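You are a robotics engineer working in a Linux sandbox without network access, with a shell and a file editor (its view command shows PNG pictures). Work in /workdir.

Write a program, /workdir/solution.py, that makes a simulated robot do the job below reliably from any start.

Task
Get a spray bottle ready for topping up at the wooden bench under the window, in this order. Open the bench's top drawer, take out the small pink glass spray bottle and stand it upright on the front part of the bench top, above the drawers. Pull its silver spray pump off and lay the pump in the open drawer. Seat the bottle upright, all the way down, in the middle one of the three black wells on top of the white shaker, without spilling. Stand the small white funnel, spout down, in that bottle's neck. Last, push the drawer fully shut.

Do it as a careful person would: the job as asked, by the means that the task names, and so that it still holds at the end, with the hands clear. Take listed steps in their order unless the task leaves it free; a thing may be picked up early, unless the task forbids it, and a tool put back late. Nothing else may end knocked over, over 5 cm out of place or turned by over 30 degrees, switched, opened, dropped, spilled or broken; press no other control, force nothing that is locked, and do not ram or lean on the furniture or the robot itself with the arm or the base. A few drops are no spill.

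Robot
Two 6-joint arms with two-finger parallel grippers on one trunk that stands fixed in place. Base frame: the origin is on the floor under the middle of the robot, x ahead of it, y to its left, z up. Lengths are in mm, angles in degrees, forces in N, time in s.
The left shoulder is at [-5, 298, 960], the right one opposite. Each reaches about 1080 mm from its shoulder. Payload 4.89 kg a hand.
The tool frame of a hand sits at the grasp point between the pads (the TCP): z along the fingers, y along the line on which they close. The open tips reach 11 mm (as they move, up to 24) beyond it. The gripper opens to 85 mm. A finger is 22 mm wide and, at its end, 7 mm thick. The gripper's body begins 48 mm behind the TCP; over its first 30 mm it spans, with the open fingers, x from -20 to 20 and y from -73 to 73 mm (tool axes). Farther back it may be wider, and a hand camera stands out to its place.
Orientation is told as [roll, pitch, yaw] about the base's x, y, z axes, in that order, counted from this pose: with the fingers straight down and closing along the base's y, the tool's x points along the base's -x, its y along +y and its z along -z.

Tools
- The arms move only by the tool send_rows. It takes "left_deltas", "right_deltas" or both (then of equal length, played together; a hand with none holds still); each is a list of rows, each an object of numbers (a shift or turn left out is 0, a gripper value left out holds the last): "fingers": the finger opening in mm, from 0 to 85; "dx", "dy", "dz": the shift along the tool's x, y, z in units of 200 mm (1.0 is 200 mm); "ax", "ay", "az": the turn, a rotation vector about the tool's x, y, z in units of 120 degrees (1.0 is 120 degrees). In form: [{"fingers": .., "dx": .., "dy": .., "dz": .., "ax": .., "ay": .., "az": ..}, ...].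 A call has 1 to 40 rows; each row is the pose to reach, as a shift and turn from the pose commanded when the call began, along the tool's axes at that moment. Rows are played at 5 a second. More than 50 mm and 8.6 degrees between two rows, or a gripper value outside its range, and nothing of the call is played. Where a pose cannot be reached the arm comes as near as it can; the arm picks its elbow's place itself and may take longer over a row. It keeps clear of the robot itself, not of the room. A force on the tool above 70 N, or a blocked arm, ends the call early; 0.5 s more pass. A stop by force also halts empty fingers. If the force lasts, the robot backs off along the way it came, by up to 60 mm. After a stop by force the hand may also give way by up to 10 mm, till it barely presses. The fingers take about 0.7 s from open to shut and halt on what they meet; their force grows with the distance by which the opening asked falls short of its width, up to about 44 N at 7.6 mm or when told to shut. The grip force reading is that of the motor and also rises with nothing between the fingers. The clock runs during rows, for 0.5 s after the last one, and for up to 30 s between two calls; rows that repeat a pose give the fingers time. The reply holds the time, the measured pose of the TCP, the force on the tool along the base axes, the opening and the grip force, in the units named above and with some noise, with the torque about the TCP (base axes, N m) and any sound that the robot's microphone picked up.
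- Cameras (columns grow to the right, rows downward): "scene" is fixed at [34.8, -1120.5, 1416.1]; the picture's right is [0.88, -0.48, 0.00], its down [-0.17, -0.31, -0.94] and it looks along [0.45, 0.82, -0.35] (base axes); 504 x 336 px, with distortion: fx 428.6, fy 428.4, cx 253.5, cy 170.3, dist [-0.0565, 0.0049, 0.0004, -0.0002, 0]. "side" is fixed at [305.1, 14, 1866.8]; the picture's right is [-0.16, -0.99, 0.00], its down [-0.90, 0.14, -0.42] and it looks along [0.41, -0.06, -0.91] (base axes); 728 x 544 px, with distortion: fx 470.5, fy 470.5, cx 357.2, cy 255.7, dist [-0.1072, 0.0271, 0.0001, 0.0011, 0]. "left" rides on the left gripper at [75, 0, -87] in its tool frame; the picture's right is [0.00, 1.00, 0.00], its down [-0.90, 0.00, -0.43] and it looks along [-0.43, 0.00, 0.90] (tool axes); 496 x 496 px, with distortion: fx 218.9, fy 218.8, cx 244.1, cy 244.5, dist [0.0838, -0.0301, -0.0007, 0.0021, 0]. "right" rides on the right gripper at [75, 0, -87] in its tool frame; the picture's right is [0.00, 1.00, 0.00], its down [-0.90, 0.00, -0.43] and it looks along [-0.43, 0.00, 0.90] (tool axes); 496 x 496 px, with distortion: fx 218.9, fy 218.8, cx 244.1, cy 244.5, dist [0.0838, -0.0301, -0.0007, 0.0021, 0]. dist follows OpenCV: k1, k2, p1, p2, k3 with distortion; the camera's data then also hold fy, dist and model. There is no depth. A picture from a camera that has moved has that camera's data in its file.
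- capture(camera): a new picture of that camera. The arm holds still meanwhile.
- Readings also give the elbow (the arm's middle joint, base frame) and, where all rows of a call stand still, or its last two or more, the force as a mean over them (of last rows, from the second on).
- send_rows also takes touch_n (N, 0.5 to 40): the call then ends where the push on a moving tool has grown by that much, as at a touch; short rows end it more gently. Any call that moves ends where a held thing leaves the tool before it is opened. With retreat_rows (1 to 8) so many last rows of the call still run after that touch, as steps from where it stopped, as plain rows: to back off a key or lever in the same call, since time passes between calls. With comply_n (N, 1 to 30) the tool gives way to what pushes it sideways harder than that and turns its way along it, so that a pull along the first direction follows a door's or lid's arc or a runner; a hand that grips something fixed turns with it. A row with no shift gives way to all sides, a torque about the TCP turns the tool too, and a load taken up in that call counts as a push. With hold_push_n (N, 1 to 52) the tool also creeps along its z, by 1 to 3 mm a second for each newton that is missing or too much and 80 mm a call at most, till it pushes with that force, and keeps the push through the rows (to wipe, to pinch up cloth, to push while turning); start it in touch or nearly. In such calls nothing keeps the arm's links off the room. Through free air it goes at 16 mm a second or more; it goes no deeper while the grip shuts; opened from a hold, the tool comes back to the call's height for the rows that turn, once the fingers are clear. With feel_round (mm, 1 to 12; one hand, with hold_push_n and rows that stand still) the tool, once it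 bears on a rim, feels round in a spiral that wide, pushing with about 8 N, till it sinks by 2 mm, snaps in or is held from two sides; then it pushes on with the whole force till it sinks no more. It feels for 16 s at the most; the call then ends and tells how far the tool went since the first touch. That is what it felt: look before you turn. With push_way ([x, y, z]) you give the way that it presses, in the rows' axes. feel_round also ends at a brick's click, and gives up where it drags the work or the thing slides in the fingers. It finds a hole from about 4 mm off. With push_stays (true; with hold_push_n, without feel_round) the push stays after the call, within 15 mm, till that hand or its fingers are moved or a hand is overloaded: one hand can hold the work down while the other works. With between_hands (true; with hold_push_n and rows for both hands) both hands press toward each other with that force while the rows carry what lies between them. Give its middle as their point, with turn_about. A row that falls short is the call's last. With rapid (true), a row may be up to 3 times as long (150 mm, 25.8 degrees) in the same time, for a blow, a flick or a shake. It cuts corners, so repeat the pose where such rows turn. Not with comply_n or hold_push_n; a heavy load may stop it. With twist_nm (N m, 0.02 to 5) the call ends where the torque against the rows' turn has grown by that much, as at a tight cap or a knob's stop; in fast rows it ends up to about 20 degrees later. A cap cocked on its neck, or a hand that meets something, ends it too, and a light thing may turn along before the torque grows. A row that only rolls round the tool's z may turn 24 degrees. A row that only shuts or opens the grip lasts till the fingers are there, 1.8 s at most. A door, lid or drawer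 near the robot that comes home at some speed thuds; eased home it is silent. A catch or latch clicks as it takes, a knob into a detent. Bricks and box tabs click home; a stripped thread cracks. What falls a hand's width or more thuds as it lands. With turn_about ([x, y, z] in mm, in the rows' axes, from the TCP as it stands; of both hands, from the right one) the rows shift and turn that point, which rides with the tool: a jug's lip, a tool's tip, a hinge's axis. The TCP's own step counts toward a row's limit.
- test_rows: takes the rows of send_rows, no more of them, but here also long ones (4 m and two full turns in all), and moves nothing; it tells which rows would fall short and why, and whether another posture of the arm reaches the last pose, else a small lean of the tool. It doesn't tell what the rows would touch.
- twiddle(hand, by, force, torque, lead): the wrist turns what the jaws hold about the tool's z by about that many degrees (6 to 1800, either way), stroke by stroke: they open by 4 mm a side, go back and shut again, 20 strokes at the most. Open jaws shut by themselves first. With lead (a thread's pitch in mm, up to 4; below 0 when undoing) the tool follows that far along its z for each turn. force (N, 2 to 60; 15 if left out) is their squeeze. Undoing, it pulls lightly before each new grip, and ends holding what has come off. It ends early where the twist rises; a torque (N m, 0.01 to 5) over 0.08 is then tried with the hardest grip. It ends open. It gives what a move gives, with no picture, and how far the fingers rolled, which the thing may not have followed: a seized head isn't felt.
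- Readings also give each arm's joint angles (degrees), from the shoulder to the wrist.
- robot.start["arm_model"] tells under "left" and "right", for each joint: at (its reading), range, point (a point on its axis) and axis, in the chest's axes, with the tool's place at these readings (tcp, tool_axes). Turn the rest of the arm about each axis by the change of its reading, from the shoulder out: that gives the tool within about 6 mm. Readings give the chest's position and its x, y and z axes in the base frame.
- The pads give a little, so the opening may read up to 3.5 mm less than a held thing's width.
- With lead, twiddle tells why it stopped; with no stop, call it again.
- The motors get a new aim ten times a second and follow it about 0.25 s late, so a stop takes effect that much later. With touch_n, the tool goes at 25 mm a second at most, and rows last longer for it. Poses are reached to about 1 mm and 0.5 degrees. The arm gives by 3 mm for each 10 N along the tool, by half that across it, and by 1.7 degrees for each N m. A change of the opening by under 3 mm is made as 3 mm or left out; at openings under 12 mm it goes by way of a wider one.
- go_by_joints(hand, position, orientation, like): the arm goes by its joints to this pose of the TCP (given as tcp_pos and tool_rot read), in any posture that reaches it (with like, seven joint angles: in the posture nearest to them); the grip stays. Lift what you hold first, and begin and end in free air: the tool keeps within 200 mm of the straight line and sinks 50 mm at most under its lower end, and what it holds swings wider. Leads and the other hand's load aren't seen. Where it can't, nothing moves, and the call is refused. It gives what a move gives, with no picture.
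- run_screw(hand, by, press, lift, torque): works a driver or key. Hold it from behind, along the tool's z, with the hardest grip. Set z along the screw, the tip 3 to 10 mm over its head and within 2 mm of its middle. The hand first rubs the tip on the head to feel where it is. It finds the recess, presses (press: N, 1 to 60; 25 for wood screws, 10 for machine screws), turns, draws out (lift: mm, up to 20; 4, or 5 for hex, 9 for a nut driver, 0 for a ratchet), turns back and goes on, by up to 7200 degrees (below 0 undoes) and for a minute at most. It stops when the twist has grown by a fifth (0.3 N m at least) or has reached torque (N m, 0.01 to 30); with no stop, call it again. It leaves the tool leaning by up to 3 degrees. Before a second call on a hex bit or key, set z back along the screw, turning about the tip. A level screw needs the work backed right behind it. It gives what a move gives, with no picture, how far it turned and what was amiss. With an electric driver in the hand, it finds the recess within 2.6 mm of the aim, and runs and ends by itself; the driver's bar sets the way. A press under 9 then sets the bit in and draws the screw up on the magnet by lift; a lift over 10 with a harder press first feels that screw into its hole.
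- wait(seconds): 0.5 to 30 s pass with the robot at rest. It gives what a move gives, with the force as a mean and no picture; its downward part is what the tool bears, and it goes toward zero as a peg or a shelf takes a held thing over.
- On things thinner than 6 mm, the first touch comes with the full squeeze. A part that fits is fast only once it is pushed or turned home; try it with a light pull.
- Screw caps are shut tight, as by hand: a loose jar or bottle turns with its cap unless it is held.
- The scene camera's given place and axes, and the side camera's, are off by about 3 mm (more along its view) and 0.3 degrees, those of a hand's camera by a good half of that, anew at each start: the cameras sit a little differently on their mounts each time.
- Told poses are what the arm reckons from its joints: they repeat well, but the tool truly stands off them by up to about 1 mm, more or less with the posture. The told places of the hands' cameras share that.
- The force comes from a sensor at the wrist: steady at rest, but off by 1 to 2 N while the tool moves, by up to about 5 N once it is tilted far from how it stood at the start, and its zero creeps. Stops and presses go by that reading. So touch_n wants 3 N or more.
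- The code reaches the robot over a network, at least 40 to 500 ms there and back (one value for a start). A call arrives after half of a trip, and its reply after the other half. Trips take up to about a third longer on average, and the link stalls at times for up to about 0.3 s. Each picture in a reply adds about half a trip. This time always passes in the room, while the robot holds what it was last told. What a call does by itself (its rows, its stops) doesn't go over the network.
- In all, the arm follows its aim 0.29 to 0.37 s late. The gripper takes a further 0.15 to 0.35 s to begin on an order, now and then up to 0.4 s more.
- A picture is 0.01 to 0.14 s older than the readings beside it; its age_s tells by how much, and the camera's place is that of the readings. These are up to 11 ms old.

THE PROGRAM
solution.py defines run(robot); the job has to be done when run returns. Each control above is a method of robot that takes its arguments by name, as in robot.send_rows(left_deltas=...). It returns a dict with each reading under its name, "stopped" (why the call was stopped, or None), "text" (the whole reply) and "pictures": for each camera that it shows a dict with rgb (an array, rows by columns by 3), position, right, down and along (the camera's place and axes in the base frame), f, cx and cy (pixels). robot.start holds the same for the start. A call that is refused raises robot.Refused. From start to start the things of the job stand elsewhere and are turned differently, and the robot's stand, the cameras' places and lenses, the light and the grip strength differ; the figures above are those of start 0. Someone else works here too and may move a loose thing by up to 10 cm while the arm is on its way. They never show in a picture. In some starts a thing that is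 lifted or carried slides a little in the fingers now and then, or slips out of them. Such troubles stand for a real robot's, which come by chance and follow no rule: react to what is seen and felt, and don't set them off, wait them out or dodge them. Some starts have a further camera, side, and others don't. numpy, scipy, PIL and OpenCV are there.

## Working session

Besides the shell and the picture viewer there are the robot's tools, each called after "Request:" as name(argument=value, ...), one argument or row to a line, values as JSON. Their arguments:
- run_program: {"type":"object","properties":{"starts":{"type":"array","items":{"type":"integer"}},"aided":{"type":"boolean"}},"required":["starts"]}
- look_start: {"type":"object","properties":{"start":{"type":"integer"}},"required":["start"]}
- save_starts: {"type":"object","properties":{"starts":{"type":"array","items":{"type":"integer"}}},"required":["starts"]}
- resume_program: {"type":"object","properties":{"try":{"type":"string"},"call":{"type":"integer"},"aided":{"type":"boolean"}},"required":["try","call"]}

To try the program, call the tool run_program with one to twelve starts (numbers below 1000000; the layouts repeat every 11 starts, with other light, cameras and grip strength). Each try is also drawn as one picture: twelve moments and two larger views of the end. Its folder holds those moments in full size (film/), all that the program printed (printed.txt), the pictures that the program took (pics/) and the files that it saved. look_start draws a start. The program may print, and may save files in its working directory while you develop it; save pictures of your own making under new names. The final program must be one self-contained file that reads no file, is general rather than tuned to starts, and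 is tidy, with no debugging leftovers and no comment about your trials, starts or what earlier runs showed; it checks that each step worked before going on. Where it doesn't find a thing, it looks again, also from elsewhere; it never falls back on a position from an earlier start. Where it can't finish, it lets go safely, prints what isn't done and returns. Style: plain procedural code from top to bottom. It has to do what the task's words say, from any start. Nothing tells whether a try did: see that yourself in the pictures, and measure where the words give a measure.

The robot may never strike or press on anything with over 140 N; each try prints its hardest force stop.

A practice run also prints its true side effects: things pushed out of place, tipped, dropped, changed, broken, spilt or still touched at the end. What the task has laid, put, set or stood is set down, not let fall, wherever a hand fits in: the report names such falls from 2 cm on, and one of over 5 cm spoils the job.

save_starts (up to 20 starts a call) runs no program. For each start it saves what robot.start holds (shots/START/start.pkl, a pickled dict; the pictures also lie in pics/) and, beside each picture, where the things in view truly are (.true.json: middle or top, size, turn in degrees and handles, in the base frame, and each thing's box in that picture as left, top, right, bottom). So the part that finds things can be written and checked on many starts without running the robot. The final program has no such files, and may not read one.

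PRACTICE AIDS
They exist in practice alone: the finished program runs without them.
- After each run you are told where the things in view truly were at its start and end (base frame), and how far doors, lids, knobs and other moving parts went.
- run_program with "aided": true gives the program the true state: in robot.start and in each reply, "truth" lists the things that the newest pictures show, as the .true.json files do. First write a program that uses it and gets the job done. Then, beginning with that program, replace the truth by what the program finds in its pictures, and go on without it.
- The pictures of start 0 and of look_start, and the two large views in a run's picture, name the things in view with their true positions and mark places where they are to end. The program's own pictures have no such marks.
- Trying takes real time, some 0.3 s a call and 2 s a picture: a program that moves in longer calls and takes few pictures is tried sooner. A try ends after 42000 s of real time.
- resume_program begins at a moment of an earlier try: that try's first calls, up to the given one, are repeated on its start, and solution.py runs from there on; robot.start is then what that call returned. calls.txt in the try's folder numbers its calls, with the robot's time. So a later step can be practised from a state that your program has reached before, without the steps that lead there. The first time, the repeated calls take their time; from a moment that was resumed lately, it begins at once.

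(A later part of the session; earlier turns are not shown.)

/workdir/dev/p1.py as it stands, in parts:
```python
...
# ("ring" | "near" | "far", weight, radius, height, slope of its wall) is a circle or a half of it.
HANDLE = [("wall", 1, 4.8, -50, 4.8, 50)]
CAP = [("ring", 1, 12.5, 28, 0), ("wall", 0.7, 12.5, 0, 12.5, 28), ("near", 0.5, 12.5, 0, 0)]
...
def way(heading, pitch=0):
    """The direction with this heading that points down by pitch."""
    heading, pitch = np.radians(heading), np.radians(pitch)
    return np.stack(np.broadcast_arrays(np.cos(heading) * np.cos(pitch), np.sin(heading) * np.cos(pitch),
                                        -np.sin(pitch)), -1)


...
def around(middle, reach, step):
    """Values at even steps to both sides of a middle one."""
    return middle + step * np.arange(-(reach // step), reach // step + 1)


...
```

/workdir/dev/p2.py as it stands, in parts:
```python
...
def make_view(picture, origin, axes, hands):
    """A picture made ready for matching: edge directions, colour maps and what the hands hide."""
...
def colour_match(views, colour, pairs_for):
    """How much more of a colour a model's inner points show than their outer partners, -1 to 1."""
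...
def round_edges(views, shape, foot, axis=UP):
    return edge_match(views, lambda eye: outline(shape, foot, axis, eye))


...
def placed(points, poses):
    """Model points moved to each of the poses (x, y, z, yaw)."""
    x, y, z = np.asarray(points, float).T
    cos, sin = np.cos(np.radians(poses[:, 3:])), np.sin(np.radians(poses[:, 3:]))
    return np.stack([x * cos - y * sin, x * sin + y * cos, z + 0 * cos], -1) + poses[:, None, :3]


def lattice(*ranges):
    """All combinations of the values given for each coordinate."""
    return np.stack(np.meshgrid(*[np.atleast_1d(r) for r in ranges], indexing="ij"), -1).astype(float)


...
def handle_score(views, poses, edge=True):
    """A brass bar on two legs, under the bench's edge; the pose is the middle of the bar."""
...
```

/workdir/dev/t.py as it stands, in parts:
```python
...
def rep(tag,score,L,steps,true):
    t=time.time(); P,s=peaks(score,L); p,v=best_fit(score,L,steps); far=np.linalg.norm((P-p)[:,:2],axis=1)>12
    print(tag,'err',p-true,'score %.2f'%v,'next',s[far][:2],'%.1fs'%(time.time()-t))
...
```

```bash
    go(robot, "left", place + 20 * UP, step=2)
    check(holds("left", COLLAR_WIDTH) and holds("right", BOTTLE_WIDTH), "the pump did not come off")
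    go(robot, "left", place + 85 * UP, step=10)
    go_by(robot, "left", (0, 130, 0))
    lower(robot, "right", holding[2], 5)
    grip(robot, "right", 70)
    back_off(robot, "right", 70)
    park(robot, "right")


def lay_pump(robot):
    go(robot, "left", (-60, 150, 1050), aim(-60, 80))
    views = drawer_views(robot, "left", (90, 20, -50))
    place, heading = pump_spot(views)
    axes = aim(heading, 60, True)
    go(robot, "left", place + 220 * UP, axes)
    go(robot, "left", place + 30 * UP, step=20)
    height = lower(robot, "left", place[2] + 2, 12)
    check(height < place[2] + 12, "the pump did not come down on the drawer's floor")
    grip(robot, "left", 34)
    go_by(robot, "left", 60 * UP, step=12)
    go_by(robot, "left", 160 * UP, fingers=85)
    views = drawer_views(robot, "left", (place[1] - 10, place[1] + 50))
    poses = lattice(around(place[0], 60, 4), around(place[1], 60, 4), DRAWER_FLOOR + 12, range(0, 360, 6), 0)
    found, value = best_fit(lambda p: pump_score(views, p[:, :3] - 73 * way(p[:, 3], p[:, 4]), way(p[:, 3], p[:, 4])), poses, (1, 1, 0, 2, 3))
    check(value > 0.0, "the pump is not seen in the drawer")
    park(robot, "left")


def find_well(robot):
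    """The middle of the floor of the rack's middle well."""
    for y in (60, 220, -100):
        views = [look_from(robot, "right", (130, y, 1200), aim(0, 70), 85)]
        poses = lattice(np.arange(150, 430, 4), around(y, 220, 4), RACK_TOP, around(0, 10, 10))
        found, value = best_fit(lambda poses: rack_score(views, poses), poses, (2, 2, 0, 2))
        if value > 0.45:
            views.append(look_from(robot, "right", found[:3] + (-70, 0, 130), aim(0, 65)))
            found, value = refine(lambda poses: rack_score(views, poses), found, (2, 2, 0, 1))
            go(robot, "right", (90, found[1], 1150), aim(0, 70))
            if value > 0.45:
                return np.r_[found[:2], WELL_FLOOR]
    raise Trouble("the shaker's wells are not seen")


def seat_bottle(robot):
    well = find_well(robot)
    foot = bottle_at_front(robot, open_bottle_score)
    axes = aim(10, 25)
    take_from_side(robot, open_bottle_score, foot, axes, 54)
    offset = pose("right")[0] - foot
    first = held(open_bottle_score, [look(robot, "right")], "right", foot, UP, 4, 0)
    go_by(robot, "right", 25 * UP, step=10)
    go(robot, "right", np.r_[foot[:2] + offset[:2], RACK_TOP + 18 + offset[2]], step=15)
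    go(robot, "right", np.r_[well[:2], RACK_TOP + 18] + offset, axes, step=20)
    now = held(open_bottle_score, [look(robot, "right")], "right", pose("right")[0] - offset, UP, 12, 16)
    height = lower(robot, "right", WELL_FLOOR + offset[2], 10)
    check(height < WELL_FLOOR + offset[2] + 6, "the bottle did not go down into the well")
    grip(robot, "right", 58)
    go_by(robot, "right", 10 * UP - 60 * axes[:, 2], step=12)
    state["well"] = well
    see_seated(robot)
    park(robot, "right")


def see_seated(robot):
    """Check that the bottle stands on the floor of the middle well, and note just where."""
    well = state["well"]
    views = [look_from(robot, "right", well + (-45, y, 150), aim(heading, 50), 70) for y, heading in ((10, -10), (-25, 25))]
    foot, value = standing(open_bottle_score, views, well, 12)
    foot3, value3 = refine(lambda foot: open_bottle_score(views, foot), foot, (1, 1, 1))
    check(value > 0.3 and length(foot - well) < 10, "the bottle is not seen seated in the middle well")
    state["seated"] = foot


# ---------------------------------------------------------------- the funnel

def find_funnel(robot):
    """Where the funnel stands on its mouth."""
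    for y in (340, 150, 500):
        views = [look_from(robot, "left", (40, y + side, 1130), aim(0, 85), 85) for side in (-40, 40)]
        places = lattice(np.arange(10, 260, 3), around(y, 210, 3), BENCH_TOP)
        mouth, value = best_fit(lambda mouth: funnel_score(views, mouth), places, (1, 1, 0))
        if value > 0.5:
            return mouth
    raise Trouble("the funnel is not seen")


def tab_heading(views, mouth):
    """Which way the tab on the funnel's rim points."""
    poses = lattice(*mouth, range(0, 360, 4)).reshape(-1, 4)
    inner = [(x, y, 1) for x in (27, 30) for y in (-1.5, 1.5)]
    outer = [(x, y, 1) for x in (27, 30) for y in (-9, 9)]
    return poses[colour_match(views, "white", lambda eye: (placed(inner, poses), placed(outer, poses))).argmax(), 3]


def take_funnel(robot):
    """Take the funnel by its spout, so that its tab will point past the other hand's fingers."""
    mouth = hover(robot, "left", funnel_score, find_funnel(robot), 135, lambda place: aim(0, 85), 40)
    views = [look(robot, "left")]
    heading = np.clip((tab_heading(views, mouth) + 105) % 180 - 105, -90, 60)
    axes = aim(heading, 72)
    views.append(look_from(robot, "left", mouth + 40 * UP - 60 * axes[:, 2], axes))
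    found, value = standing(funnel_score, views[1:], mouth, 30)
    check(value > 0.4 and length(found - mouth) < 8, "the funnel is no longer where it was seen")
    mouth = standing(funnel_score, views, mouth, 6)[0]
    go(robot, "left", mouth + 41 * UP - 14 * axes[:, 2], axes, step=8, touch_n=8)
    grip(robot, "left", 14)
    grip(robot, "left", 2)
    check(holds("left", SPOUT_WIDTH), "the fingers missed the funnel's spout")
    place, axes = pose("left")
    return ((mouth - place) @ axes) * (1, 0, 1), UP @ axes


def hand_over(robot, mouth, axis):
    """The left hand holds the funnel level; the right one takes it lightly across its rim."""
    meeting, giving = np.array([85.0, 160.0, BENCH_TOP + 85]), aim(-90, 25, True)
    go_by(robot, "left", 70 * UP, step=15)
    go(robot, "left", (50, 260, 1040), aim(0, 90))
    go(robot, "left", meeting - giving @ mouth + (0, 20, 30), giving)
    go(robot, "left", meeting - giving @ mouth, giving)
    taking = aim(90, 38, True)
    go(robot, "right", meeting + (-30, -130, 150), aim(90, 60, True), 70)
    go(robot, "right", meeting - 70 * taking[:, 2] + 10 * UP, taking)
    views = [look(robot, "left"), look(robot, "right")]
    mouth, axis, value = held(funnel_score, views, "left", meeting, giving @ axis, 10, 20)
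    check(value > 0.4, "the funnel is not seen in the left hand")
    taking = aim(90, 45 - np.degrees(np.arcsin(axis[2])), True)
    mouth[0] = pose("left")[0][0]
    go(robot, "right", mouth + axis - 30 * taking[:, 2], taking, 62)
    go(robot, "right", mouth + axis, taking, step=8)
    for width in (55, 51, 47.5, RIM_GRIP):
        grip(robot, "right", width)
    check(opening("right") > RIM_GRIP + 0.6, "the fingers missed the funnel's rim")
    for width in (13, 26):
        grip(robot, "left", width)
    place, axes = pose("right")
    back_off(robot, "left", 70)
    return (mouth - place) @ axes, axis @ axes


def aligned(view, foot):
    """The view, shifted so that it shows the bottle's mouth just where it is taken to be."""
    sideways = tool_axes(foot + BOTTLE_HEIGHT * UP - view["origin"], UP)[:, :2].T
    shift, value = best_fit(lambda shifts: open_bottle_score([view], foot + shifts @ sideways),
                            lattice(around(0, 8, 1), around(0, 8, 1)), (0.5, 0.5))
    shift, value = refine(lambda shifts: mouth_score([view], foot + shifts @ sideways), shift, (0.5, 0.5))
    check(value > 0.2, "the bottle's mouth is not seen")
    return dict(view, origin=view["origin"] - shift @ sideways)


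def place_funnel(robot):
    foot = state["seated"]
    neck = foot + BOTTLE_HEIGHT * UP
    mouth, axis = hand_over(robot, *take_funnel(robot))
    park(robot, "left")
    go_by(robot, "right", 80 * UP, step=20)
    go(robot, "right", (130, neck[1], neck[2] + 80), aim(20, 45), step=25)
    watching = aim(-42, 32)
    post = neck - 225 * way(-58, 24) - watching @ (75, 0, -87)
    go(robot, "left", post + (-60, 40, 30), watching, 20)
    go(robot, "left", post, watching)
    for gap in (16, 6, 4, 4, 4):
        axes = pose("right")[1]
        upright = Rotation.align_vectors([-UP], [axes @ axis])[0].as_matrix() @ axes
        go(robot, "right", neck + (gap + FUNNEL_LENGTH) * UP - upright @ mouth, upright, step=15)
        views = [aligned(look(robot, hand), foot) for hand in ("left", "right")]
        place, axes = pose("right")
        point, down, value = held(funnel_score, views, "right", place + axes @ mouth, axes @ axis, 10, 16, True)
        check(value > 0.3, "the funnel is not seen in the right hand")
        mouth, axis = (point - place) @ axes, down @ axes
        miss = length((point + FUNNEL_LENGTH * down - neck)[:2])
        if gap < 10 and miss < 1.2:
            break
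    check(miss < 2.5, "the spout does not come over the neck")
    shift = neck - (point + FUNNEL_LENGTH * down)
    go_by(robot, "right", shift + 2 * UP)
    go_by(robot, "right", -10 * UP, step=3)
    views = [look(robot, hand) for hand in ("left", "right")]
    move(robot, "right", pose("right")[0] - (SPOUT_IN_NECK - 10) * UP, step=3, touch_n=3)
    views = [look(robot, hand) for hand in ("left", "right")]
    for width in (48, 52, 64):
        grip(robot, "right", width)
    go_by(robot, "right", 25 * UP - 45 * axes[:, 2], step=10)
    views = [look(robot, hand) for hand in ("left", "right")]
    go_by(robot, "left", (-60, 40, 30))
    park(robot, "left")
    park(robot, "right")


# ---------------------------------------------------------------- the job

def run(robot):
    state.clear()
    state.update(readings=dict(robot.start), origin=np.zeros(3), turn=np.eye(3), shut=-HANDLE_OVERHANG - 2)
    for step in (open_drawer, stand_bottle, pull_pump, lay_pump, seat_bottle, place_funnel, shut_drawer):
        try:
            step(robot)
        except Trouble as trouble:
            print("TROUBLE", step.__name__, trouble)
            for hand in ("left", "right"):
                look(robot, hand)
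            robot.capture(camera="scene")
            return
E
sed -i 's/^from scipy.spatial.transform import Rotation/from scipy.spatial import KDTree\nfrom scipy.spatial.transform import Rotation/' p1.py
python - <<'E'
s=open('/workdir/dev/p2.py').read()
s=s.replace('def handle_score(views, poses):','def handle_score(views, poses, edge=True):')
s=s.replace('''    edge = placed([(HANDLE_OVERHANG, y, BENCH_TOP - HANDLE_HEIGHT) for y in around(0, 300, 40)], poses)
    return (2 * colour_match(views, "brass", lambda eye: (placed(inner, poses), placed(outer, poses)))
            + 2 * round_edges(views, HANDLE, poses[:, :3], along)
            + edge_match(views, lambda eye: (edge, along[:, None], 1))) / 5
''','''    value = (colour_match(views, "brass", lambda eye: (placed(inner, poses), placed(outer, poses)))
             + round_edges(views, HANDLE, poses[:, :3], along)) / 2
    if edge:
        line = placed([(HANDLE_OVERHANG, y, BENCH_TOP - HANDLE_HEIGHT) for y in around(0, 300, 40)], poses)
        value = 0.8 * value + 0.2 * edge_match(views, lambda eye: (line, along[:, None], 1))
    return value
''')
open('/workdir/dev/p2.py','w').write(s)
E
cat > tail.py <<'E'


# ---- dev logging
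import sys, pickle, time
np.set_printoptions(precision=1, suppress=True, linewidth=200)
_log = {'n': 0, 'pics': 0}
def _who(k=2):
    f = sys._getframe(k); names = []
    while f and f.f_code.co_name != 'run':
        if f.f_code.co_name not in ('<lambda>', '<listcomp>', '<genexpr>', 'send', 'move', 'go', 'go_by', 'look', 'look_from', '_fit', '_wrap'): names.append(f.f_code.co_name)
        f = f.f_back
    return '<'.join(names[:3])
def _truth(r):
    out = []
    for t in r.get('truth', []):
        if t['name'] in ('funnel', 'spray pump', 'spray flacon'):
            c = in_bench_frame(t['centre'])
            if min(length(c[:2] - p) for p in ((60, -120), (129, -173), (60, 550), (39, 687))) > 14 or t['name'] == 'funnel': out.append(f"{t['name'][-6:]} {c} y{t['yaw']} t{t['tilt']}")
        elif 'drawer' in t['name'] and 'handle' in _who(3): out.append(f"handle {in_bench_frame(t['handles'][0])} now {t['now']}")
        elif 'well' in t['name'] and 'well' in _who(3): out.append(f"well {in_bench_frame(t['top'])}")
    return ' | '.join(out)
class _Proxy:
    def __init__(s, robot): s.r = robot; s.start = robot.start; s.Refused = robot.Refused
    def __getattr__(s, k): return getattr(s.r, k)
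    def send_rows(s, **kw):
        r = s.r.send_rows(**kw); _log['n'] += 1; h = 'left' if 'left_deltas' in kw else 'right'; o = 'right' if h == 'left' else 'left'
        x = [l[:200] for l in r['text'].split('\n') if l and not l.startswith(('left_', 'right_', 'chest', 't:')) and 'joints allow' not in l]
        print(f"{_log['n']} {_who()} {h[0]} t{r['t']} {in_bench_frame(r[h + '_tcp_pos'])} F{np.array(r[h + '_wrist_force'])} w{r[h + '_gripper_width']}/{r[h + '_gripper_force']}"
              + (f" other F{np.array(r[o + '_wrist_force'])} w{r[o + '_gripper_width']}/{r[o + '_gripper_force']}" if r[o + '_gripper_width'] < 80 else '') + (f" >> {x}" if x else ''))
        return r
    def capture(s, camera):
        r = s.r.capture(camera=camera); _log['n'] += 1
        print(f"{_log['n']} {_who()} PIC {camera} {_truth(r)}")
        pic = dict(r['pictures'][camera]); pic['rgb'] = cv2.imencode('.png', np.ascontiguousarray(pic['rgb']))[1]
        with open('views.pkl', 'ab') as f:
            pickle.dump(dict(n=_log['n'], who=_who(), cam=camera, pic=pic, truth=r.get('truth'), origin=state['origin'], turn=state['turn'],
                             hands=[(*pose(h), opening(h)) for h in ('left', 'right')]), f)
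        return r
def _wrap(name, fmt):
    inner = globals()[name]
    def _fit(*a, **k):
        t = time.time(); r = inner(*a, **k)
        if not (name == 'refine' and sys._getframe(1).f_code.co_name == '<genexpr>'): print(f"    = {name} {_who()} {fmt(r)} ({time.time() - t:.1f}s)")
        return r
    globals()[name] = _fit
for _n in ('best_fit', 'refine'): _wrap(_n, lambda r: f"{r[0]} score {r[1]:.2f}")
_wrap('held', lambda r: f"{r[0]} axis {np.round(r[1], 3).tolist()} score {r[2]:.2f}")
_wrap('pump_spot', str); _wrap('tab_heading', str)
_run = run
def run(robot): _run(_Proxy(robot))
E
cat > build.sh <<'E'
#!/bin/bash
cd /workdir/dev; cat p1.py p2.py p3.py > prog.py; if [ "$1" = final ]; then cp prog.py ../solution.py; else cat prog.py tail.py $1 > ../solution.py; fi; python -c "import ast;ast.parse(open('/workdir/solution.py').read())"
E
chmod +x build.sh; ./build.sh
cat > t.py <<'E'
import g
from g import load_pic,Rc,save,plane_img,grid
from prog import *
import time,glob,json,pickle
np.set_printoptions(precision=2,suppress=True,linewidth=160)
def own(p,w):
    R=Rc(p); Rt=np.array([[0,1,0],[-.9,0,-.43],[-.43,0,.9]]); Rt=unit(Rt); Q=R.T@Rt; return [(p['position']-Q@[75,0,-87],Q,w)]
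def V(f,w=85): p=load_pic(f); return make_view(p,p['position'],Rc(p),own(p,w))
def rep(tag,score,L,steps,true):
    t=time.time(); P,s=peaks(score,L); p,v=best_fit(score,L,steps); far=np.linalg.norm((P-p)[:,:2],axis=1)>12
    print(tag,'err',p-true,'score %.2f'%v,'next',s[far][:2],'%.1fs'%(time.time()-t))
A=np.arange
if __name__=='__main__':
    for i in range(0,20,4):
        vs=[V(f'../shots/{i}/pics/000_{h}.png') for h in ('left','right')]
        H=[t for f in glob.glob(f'../shots/{i}/pics/*.true.json') for t in json.load(open(f))['things'] if 'drawer' in t['name']][0]['handles'][0]
        rep(f'handle {i}',lambda p:handle_score(vs,p),lattice(A(420,850,4),A(-550,250,8),798,around(0,12,6)),[2,2,0,.5],np.r_[H,0])
    r='../runs/007_start0/pics/'; O=np.array([630,-200,0.])
    for ns,z,tr in ((['023_right','026_right'],717,[530,-218]),(['028_right'],717,[530,-218]),(['042_right'],900,[681,-140]),(['045_right'],900,[681,-140]),(['047_right'],900,[681,-140])):
        vs=[V(r+n+'.png',70) for n in ns]; rep(ns,lambda p:closed_bottle_score(vs,p),lattice(A(-100,100,3)+tr[0],A(-100,100,3)+tr[1],z),[1,1,0],tr+[z])
    for ns,z,tr in ((['084_left'],900,[680,-138]),(['090_right'],900,[680,-138]),(['093_right'],900,[680,-138]),(['067_right'],900,[680,-138]),(['146_right'],984,[921,-109]),(['150_left'],984,[921,-109]),(['113_left'],984,[921,-109])):
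        vs=[V(r+n+'.png',70) for n in ns]; rep(ns,lambda p:open_bottle_score(vs,p),lattice(A(-100,100,3)+tr[0],A(-100,100,3)+tr[1],z),[1,1,0],tr+[z])
    vs=[V(r+n+'.png') for n in ('023_right','026_right')]
    for v in vs: v['origin']=v['origin']-O
    state['handle']=np.array([-338,0,798]); t=time.time(); print(pump_spot(vs),time.time()-t)
    for f in ((-100,-18),(-100,150),(-240,0),(-40,0),(-240,-150)): print(f,axes_from_above(np.r_[f,717.])[:,[0,2]].T.tolist())
E
python t.py
```

```text
handle 0 err [-1.75 -2.5   0.    0.25] score 0.69 next [0.36 0.31] 2.0s
handle 4 err [-1.75 -1.    0.    0.19] score 0.68 next [0.39 0.38] 2.0s
handle 8 err [-2.5  -0.25  0.    0.19] score 0.65 next [0.36 0.35] 1.9s
handle 12 err [-2.5  -4.    0.    0.38] score 0.67 next [0.44 0.43] 2.0s
handle 16 err [-0.25 -2.25  0.    0.19] score 0.67 next [0.37 0.37] 2.0s
['023_right', '026_right'] err [-0.5   0.25  0.  ] score 0.45 next [0.16 0.16] 1.1s
['028_right'] err [-0.88  1.38  0.  ] score 0.45 next [0.15 0.14] 0.5s
['042_right'] err [-0.25  1.38  0.  ] score 0.40 next [0.19 0.17] 0.5s
['045_right'] err [-3.38  0.12  0.  ] score 0.32 next [0.19 0.17] 0.5s
['047_right'] err [4.62 5.62 0.  ] score 0.29 next [0.19 0.17] 0.5s
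['084_left'] err [1.88 0.62 0.  ] score 0.44 next [0.14 0.1 ] 0.4s
['090_right'] err [1. 2. 0.] score 0.32 next [0.18 0.15] 0.4s
['093_right'] err [8.25 2.5  0.  ] score 0.33 next [0.31 0.21] 0.5s
['067_right'] err [3.   4.62 0.  ] score 0.36 next [0.16 0.16] 0.4s
['146_right'] err [-1.5  0.5  0. ] score 0.42 next [0.21 0.14] 0.4s
['150_left'] err [-1.5   3.88  0.  ] score 0.37 next [0.16 0.15] 0.4s
['113_left'] err [-1.75  2.88  0.  ] score 0.36 next [0.16 0.15] 0.4s
(array([-146.,  -64.,  741.]), np.float64(-110.0)) 0.4795103073120117
(-100, -18) [[-1.0, -0.0, -6.123233995736766e-17], [6.123233995736766e-17, 0.0, -1.0]]
(-100, 150) [[-5.914589856893348e-17, -0.9659258262890683, -0.2588190451025207], [1.5848095757158825e-17, 0.25881904510252074, -0.9659258262890683]]
(-240, 0) [[-1.0, -0.0, -6.123233995736766e-17], [6.123233995736766e-17, 0.0, -1.0]]
(-40, 0) [[-0.9659258262890683, -0.0, -0.2588190451025207], [0.25881904510252074, 0.0, -0.9659258262890683]]
(-240, -150) [[-1.0, -0.0, -6.123233995736766e-17], [6.123233995736766e-17, 0.0, -1.0]]
```

```bash
cd /workdir/dev; ls; sed -i 's/check(value > 0.35, "the thing is no/check(value > 0.25, "the thing is no/; s/if value > 0.35:/if value > 0.25:/; s/check(value > 0.25 and length(found - foot) < 10/check(value > 0.18 and length(found - foot) < 14/; s/check(value > 0.3 and length(foot - well)/check(value > 0.22 and length(foot - well)/' p3.py; ./build.sh; grep -n "value >" p3.py | cut -c1-110; wc -l ../solution.py
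```

```text
aided1.py
build.sh
g.py
head.py
kin.py
lib0.py
lib1.py
m.png
m2.png
mont.py
p1.py
p2.py
p3.py
prog.py
reach.py
t.py
t2.py
t3.py
tail.py
vis.py
vis0.py
62:        if value > 0.5:
64:    check(value > 0.5, "the top drawer's handle is not seen")
85:        if value > 0.5:
148:        check(value > 0.25, "the thing is no longer where it was seen")
167:        if value > 0.25:
171:        if value > 0.25:
223:    check(value > 0.18 and length(found - foot) < 14, "the bottle is no longer where it was seen")
266:    check(value > 0.0, "the pump is not seen in the drawer")
276:        if value > 0.45:
280:            if value > 0.45:
311:    check(value > 0.22 and length(foot - well) < 10, "the bottle is not seen seated in the middle well")
323:        if value > 0.5:
344:    check(value > 0.4 and length(found - mouth) < 8, "the funnel is no longer where it was seen")
366:    check(value > 0.4, "the funnel is not seen in the left hand")
387:    check(value > 0.2, "the bottle's mouth is not seen")
409:        check(value > 0.3, "the funnel is not seen in the right hand")
968 ../solution.py
```

Request:
run_program(
  starts=[1],
  aided=true,
)

```text
start 1: the program crashed; ended at 42 s after 16 calls; force stops 0; side effects: none; picture: runs/012_start1/film.png
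truly, at the start (base frame, mm): top closure drawer middle [893.0, -250.0, 756.0], slid to 0.0 (shut 0.0, open 354.0); bottling bench front top [760.0, -120.0, 900.0], turned -90.0 degrees; shaker middle well top [970.0, -160.0, 984.0], turned -90.0 degrees; funnel middle [775.0, 22.0, 926.0], turned 28.0 degrees; spray flacon middle [740.0, -370.0, 937.0], turned -180.0 degrees; spray pump middle [809.0, -422.0, 919.0], turned -90.0 degrees; laser engraver door middle [819.0, -641.0, 1039.0], turned to 0.0 degrees (shut 0.0, open 110.0)
truly, at the end (base frame, mm): top closure drawer middle [577.0, -250.0, 756.0], slid to 316.1 (shut 0.0, open 354.0); spray flacon middle [574.0, -268.0, 754.0], turned 180.0 degrees; bottling bench front top [760.0, -120.0, 900.0], turned -90.0 degrees; top closure drawer inside top [560.0, -250.0, 717.0], turned -90.0 degrees; shaker middle well top [970.0, -160.0, 984.0], turned -90.0 degrees; funnel middle [775.0, 22.0, 926.0], turned 28.0 degrees; spare cap middle [469.0, -191.0, 731.0], turned -180.0 degrees; spare cap middle [469.0, -252.0, 731.0], turned -180.0 degrees; spare cap middle [471.0, -130.0, 731.0], turned -180.0 degrees; spare cap middle [468.0, -310.0, 731.0], turned -180.0 degrees; spare cap middle [469.0, -71.0, 731.0], turned -180.0 degrees; spare cap middle [468.0, -369.0, 731.0], turned -180.0 degrees; spare cap middle [540.0, -250.0, 731.0], turned -180.0 degrees; spare cap middle [540.0, -129.0, 731.0], turned -180.0 degrees; spray pump middle [574.0, -268.0, 769.0], turned 180.0 degrees; spare cap middle [541.0, -72.0, 731.0], turned -180.0 degrees
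truly, parts that move: top closure drawer slides from 0 (shut) to 354 (open) mm: 0 at the start, 0 to 316.1 on the way, 316.1 at the end; laser engraver door turns from 0 (shut) to 110 (open) degrees: 0 at the start, 0 to 0 on the way, 0 at the end; shaker speed dial turns from 0 (shut) to 180 (open) degrees: 0 at the start, 0 to 0 on the way, 0 at the end; shaker tray slides from 0 (shut) to 12 (open) mm: 0 at the start, 0 to 0 on the way, 0 at the end; middle closure drawer slides from 0 (shut) to 354 (open) mm: 0 at the start, 0 to 0 on the way, 0 at the end
 PIC left funnel [775.  22. 926.] y28.0 t0 | flacon [ 740. -370.  937.] y-180.0 t0
    = best_fit find_bench<open_drawer [ 661.5 -255.8  798.    -0.2] score 0.73 (1.0s)
7 see_handle<take_handle<open_drawer l t18.6 [-93.7  44.8 891.6] F[ 1.9  0.2 -1.5] w26.0/0.0
8 see_handle<take_handle<open_drawer PIC left handle [-23.5   5.7 798. ] now 0.0 | funnel [ 91.6 278.1 926. ] y28.0 t0
    = best_fit see_handle<take_handle<open_drawer [-21.9  -5.1 798.    0. ] score 0.67 (0.0s)
9 take_handle<open_drawer l t21.5 [-51.2  31.2 832.7] F[ 1.2 -0.3 -2. ] w26.0/0.0
10 take_handle<open_drawer l t24.7 [-26.7  18.3 804.3] F[ 1.4  0.1 -2.2] w26.0/0.0
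11 grip<take_handle<open_drawer l t26.9 [-26.8  18.3 804.3] F[ 0.7  0.4 -2.5] w9.6/22.0
12 slide_drawer<open_drawer l t35.1 [-343.    17.5  804.1] F[10.  -1.4 -2.8] w9.6/21.9
13 grip<leave_handle<open_drawer l t37.6 [-343.    17.4  804.1] F[ 2.5 -0.1 -2.7] w26.4/0.1
14 back_off<leave_handle<open_drawer l t40.0 [-375.6   34.4  841.5] F[ 2.  -0.9 -3.1] w26.4/0.1
15 see_handle<open_drawer l t41.7 [-411.4   45.1  891. ] F[ 1.6 -0.3 -3.2] w26.4/0.0
Traceback (most recent call last):
  File "solution.py", line 968, in run
    def run(robot): _run(_Proxy(robot))
                    ~~~~^^^^^^^^^^^^^^^
  File "solution.py", line 912, in run
    step(robot)
    ~~~~^^^^^^^
  File "solution.py", line 595, in open_drawer
    see_handle(robot)
    ~~~~~~~~~~^^^^^^^
  File "solution.py", line 556, in see_handle
    views = [look_from(robot, "left", place - 80 * axes[:, 2] + offset, axes, 26)]
             ~~~~~~~~~^^^^^^^^^^^^^^^^^^^^^^^^^^^^^^^^^^^^^^^^^^^^^^^^^^^^^^^^^^^
  File "solution.py", line 193, in look_from
    return look(robot, hand)
  File "solution.py", line 185, in look
    picture = robot.capture(camera=hand)["pictures"][hand]
              ~~~~~~~~~~~~~^^^^^^^^^^^^^
  File "solution.py", line 951, in capture
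    print(f"{_log['n']} {_who()} PIC {camera} {_truth(r)}")
                                               ~~~~~~^^^
  File "solution.py", line 937, in _truth
    elif 'drawer' in t['name'] and 'handle' in _who(3): out.append(f"handle {in_bench_frame(t['handles'][0])} now {t['now']}")
                                                                                            ~^^^^^^^^^^^
KeyError: 'handles'
```

```bash
cd /workdir/dev; sed -i "s/elif 'drawer' in t\['name'\] and/elif 'handles' in t and 'top closure' in t['name'] and/" tail.py
python - <<'E'
s=open('p2.py').read()
s=s.replace('''    value = (colour_match(views, "brass", lambda eye: (placed(inner, poses), placed(outer, poses)))
             + round_edges(views, HANDLE, poses[:, :3], along)) / 2
''','''    value = (2 * colour_match(views, "brass", lambda eye: (placed(inner, poses), placed(outer, poses)))
             + 2 * round_edges(views, HANDLE_BAR, poses[:, :3], along)
             + sum(round_edges(views, HANDLE_LEG, poses[:, :3] + y * along, way(poses[:, 3])) for y in (-61, 61))) / 6
''')
open('p2.py','w').write(s)
s=open('p1.py').read()
s=s.replace('HANDLE = [("wall", 1, 4.8, -50, 4.8, 50)]','HANDLE_BAR, HANDLE_LEG = [("wall", 1, 4.8, -50, 4.8, 50)], [("wall", 1, 4.8, 12, 4.8, 34)]')
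open('p1.py','w').write(s)
E
./build.sh; wc -l p1.py p2.py p3.py
cat > lv.py <<'E'
from t import *
def load(run):
    out=[]
    with open(glob.glob(f'/workdir/runs/{run}*/views.pkl')[0],'rb') as f:
        while True:
            try: out.append(pickle.load(f))
            except EOFError: return out
def view(e):
    p=dict(e['pic']); p['rgb']=cv2.imdecode(p['rgb'],1)
    v=make_view(p,(np.array(p['position'])-e['origin'])@e['turn'],np.array([p['right'],p['down'],p['along']])@e['turn'],e['hands']); v['rgb']=p['rgb']; return v
def true(e,name,key='centre'):
    return [((np.array(t[key],float).reshape(-1)[:3]-e['origin'])@e['turn'],t) for t in e['truth'] or [] if t['name']==name]
E
cat > t2.py <<'E'
from lv import *
E=load('012')
for es in (E[:2],E[1:2],E[2:3]):
    vs=[view(e) for e in es]; H=true(es[0],'top closure drawer','handles')[0][0]
    rep([e['n'] for e in es],lambda p:handle_score(vs,p),lattice(around(H[0],30,3),around(H[1],30,3),798,0),[1,1,0,.5],np.r_[H,0])
E
python t2.py; python t.py | head -5
```

```text
  195 p1.py
  281 p2.py
  443 p3.py
  919 total
[4, 6] err [ 2.12 -4.75  0.    0.38] score 0.63 next [0.15 0.14] 0.1s
[6] err [ 2.25 -3.38  0.    0.5 ] score 0.62 next [0.15 0.15] 0.1s
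[8] err [ 1.38 -3.62  0.   -0.31] score 0.69 next [0.52 0.08] 0.1s
handle 0 err [-1.75 -1.5   0.    0.31] score 0.61 next [0.27 0.23] 2.9s
handle 4 err [-1.75 -1.25  0.    0.19] score 0.62 next [0.23 0.23] 3.0s
handle 8 err [-2.75  1.    0.    0.12] score 0.61 next [0.25 0.24] 3.0s
handle 12 err [-3.   -4.25  0.    0.  ] score 0.59 next [0.29 0.28] 2.9s
handle 16 err [-1.   -1.25  0.    0.06] score 0.65 next [0.31 0.31] 2.9s
```

Request:
run_program(
  starts=[1],
  aided=true,
)

```text
start 1: the program ran to its end; ended at 273 s after 112 calls; force stops 0; side effects: none; picture: runs/013_start1/film.png
truly, at the start (base frame, mm): top closure drawer middle [893.0, -250.0, 756.0], slid to 0.0 (shut 0.0, open 354.0); bottling bench front top [760.0, -120.0, 900.0], turned -90.0 degrees; shaker middle well top [970.0, -160.0, 984.0], turned -90.0 degrees; funnel middle [775.0, 22.0, 926.0], turned 28.0 degrees; spray flacon middle [740.0, -370.0, 937.0], turned -180.0 degrees; spray pump middle [809.0, -422.0, 919.0], turned -90.0 degrees; laser engraver door middle [819.0, -641.0, 1039.0], turned to 0.0 degrees (shut 0.0, open 110.0)
truly, at the end (base frame, mm): top closure drawer middle [576.0, -250.0, 756.0], slid to 317.0 (shut 0.0, open 354.0); spray flacon middle [968.0, -161.0, 1021.0], turned 178.0 degrees; bottling bench front top [760.0, -120.0, 900.0], turned -90.0 degrees; top closure drawer inside top [559.0, -250.0, 717.0], turned -90.0 degrees; shaker middle well top [970.0, -159.0, 984.0], turned -90.0 degrees; funnel middle [758.0, 101.0, 926.0], turned 26.0 degrees; piston filler dose dial middle [950.0, 125.0, 985.0], turned to 90.0 degrees (shut 0.0, open 180.0); piston filler middle [930.0, 170.0, 1060.0], turned -90.0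 degrees; shaker speed dial middle [850.0, -235.0, 938.0], turned to 0.0 degrees (shut 0.0, open 180.0); shaker tray middle [970.0, -159.0, 997.0], slid to -0.6 (shut 0.0, open 12.0); shaker middle [970.0, -160.0, 935.0], turned -90.0 degrees; spray flacon middle [740.0, 300.0, 937.0], turned -180.0 degrees; spare cap middle [609.0, -71.0, 731.0], turned 180.0 degrees; spare cap middle [608.0, -130.0, 731.0], turned 180.0 degrees; spare cap middle [540.0, -72.0, 731.0], turned 180.0 degrees; spare cap middle [608.0, -190.0, 731.0], turned -180.0 degrees
truly, parts that move: top closure drawer slides from 0 (shut) to 354 (open) mm: 0 at the start, 0 to 317 on the way, 317 at the end; laser engraver door turns from 0 (shut) to 110 (open) degrees: 0 at the start, 0 to 0 on the way, 0 at the end; shaker speed dial turns from 0 (shut) to 180 (open) degrees: 0 at the start, 0 to 0 on the way, 0 at the end; shaker tray slides from 0 (shut) to 12 (open) mm: 0 at the start, -0.6 to 0 on the way, -0.6 at the end; middle closure drawer slides from 0 (shut) to 354 (open) mm: 0 at the start, 0 to 0 on the way, 0 at the end; piston filler dose dial turns from 0 (shut) to 180 (open) degrees: 90 at the start, 90 to 90 on the way, 90 at the end; piston filler lever turns from 0 (shut) to 65 (open) degrees: -0 at the start, -0 to -0 on the way, -0 at the end; air rinser valve plate slides from 0 (shut) to 5 (open) mm: -0 at the start, -0 to -0 on the way, -0 at the end
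 t237.9 [ 280.4   90.5 1041.1] F[-1.2 -1.7  0. ] w58.4/0.0
94 seat_bottle r t240.7 [ 226.6   80.6 1076.5] F[-1.  -1.4  0.3] w58.4/0.0
95 see_seated<seat_bottle r t243.4 [ 243.1  101.7 1133.8] F[ 0.  -1.3  0.1] w70.4/0.0
96 see_seated<seat_bottle PIC right flacon [ 286.4   92.4 1021. ] y178.0 t0 | funnel [ 94.2 276.2 926. ] y28.0 t0
97 see_seated<seat_bottle r t246.6 [ 243.    67.  1134.2] F[-0.8 -0.3 -0.7] w70.4/0.0
98 see_seated<seat_bottle PIC right flacon [ 286.4   92.4 1021. ] y178.0 t0 | funnel [ 94.2 276.2 926. ] y28.0 t0
    = best_fit standing<see_seated<seat_bottle [287.1  90.6 984. ] score 0.38 (0.0s)
    = refine see_seated<seat_bottle [289.1  90.9 982.5] score 0.39 (0.1s)
99 park<seat_bottle r t250.1 [  79.9   66.4 1134.1] F[-0.9 -0.7  0.1] w70.4/0.1
100 park<seat_bottle r t254.9 [-283.6 -303.1 1249.5] F[-0.2  0.6  0.7] w85.2/0.0
101 find_funnel<take_funnel<place_funnel l t258.9 [  40.   299.5 1130.3] F[ 0.5 -0.3 -0.8] w85.2/0.1
102 find_funnel<take_funnel<place_funnel PIC left flacon [ 286.4   92.4 1021. ] y178.0 t0 | funnel [ 94.2 276.2 926. ] y28.0 t0
103 find_funnel<take_funnel<place_funnel l t261.7 [  39.8  380.5 1130.4] F[ 1.  -0.8 -0.7] w85.2/0.1
104 find_funnel<take_funnel<place_funnel PIC left flacon [ 286.4   92.4 1021. ] y178.0 t0 | funnel [ 94.2 276.2 926. ] y28.0 t0
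    = best_fit find_funnel<take_funnel<place_funnel [ 90.8 269.  900. ] score 0.53 (0.6s)
105 hover<take_funnel<place_funnel l t265.6 [  91.4  268.9 1034.7] F[ 0.3  0.4 -0.7] w40.0/0.1
106 hover<take_funnel<place_funnel PIC left flacon [ 286.4   92.4 1021. ] y178.0 t0 | funnel [ 94.2 276.2 926. ] y28.0 t0
    = best_fit standing<hover<take_funnel [ 92.2 269.6 900. ] score 0.52 (0.2s)
107 take_funnel<place_funnel PIC left flacon [ 286.4   92.4 1021. ] y178.0 t0 | funnel [ 94.2 276.2 926. ] y28.0 t0
    = tab_heading take_funnel<place_funnel 36.0 (0.0s)
108 take_funnel<place_funnel l t270.0 [ 76.9 258.2 997.4] F[ 1.4 -0.3 -0.1] w40.0/0.0
109 take_funnel<place_funnel PIC left flacon [ 286.4   92.4 1021. ] y178.0 t0 | funnel [ 77.6 355.3 926. ] y26.0 t0
    = best_fit standing<take_funnel<place_funnel [ 69.4 259.  900. ] score 0.09 (0.1s)
TROUBLE place_funnel the funnel is no longer where it was seen
110  PIC left flacon [ 286.4   92.4 1021. ] y178.0 t0 | funnel [ 77.6 355.3 926. ] y26.0 t0
111  PIC right flacon [ 286.4   92.4 1021. ] y178.0 t0 | funnel [ 77.6 355.3 926. ] y26.0 t0
112  PIC scene flacon [ 286.4   92.4 1021. ] y178.0 t0 | funnel [ 77.6 355.3 926. ] y26.0 t0
```

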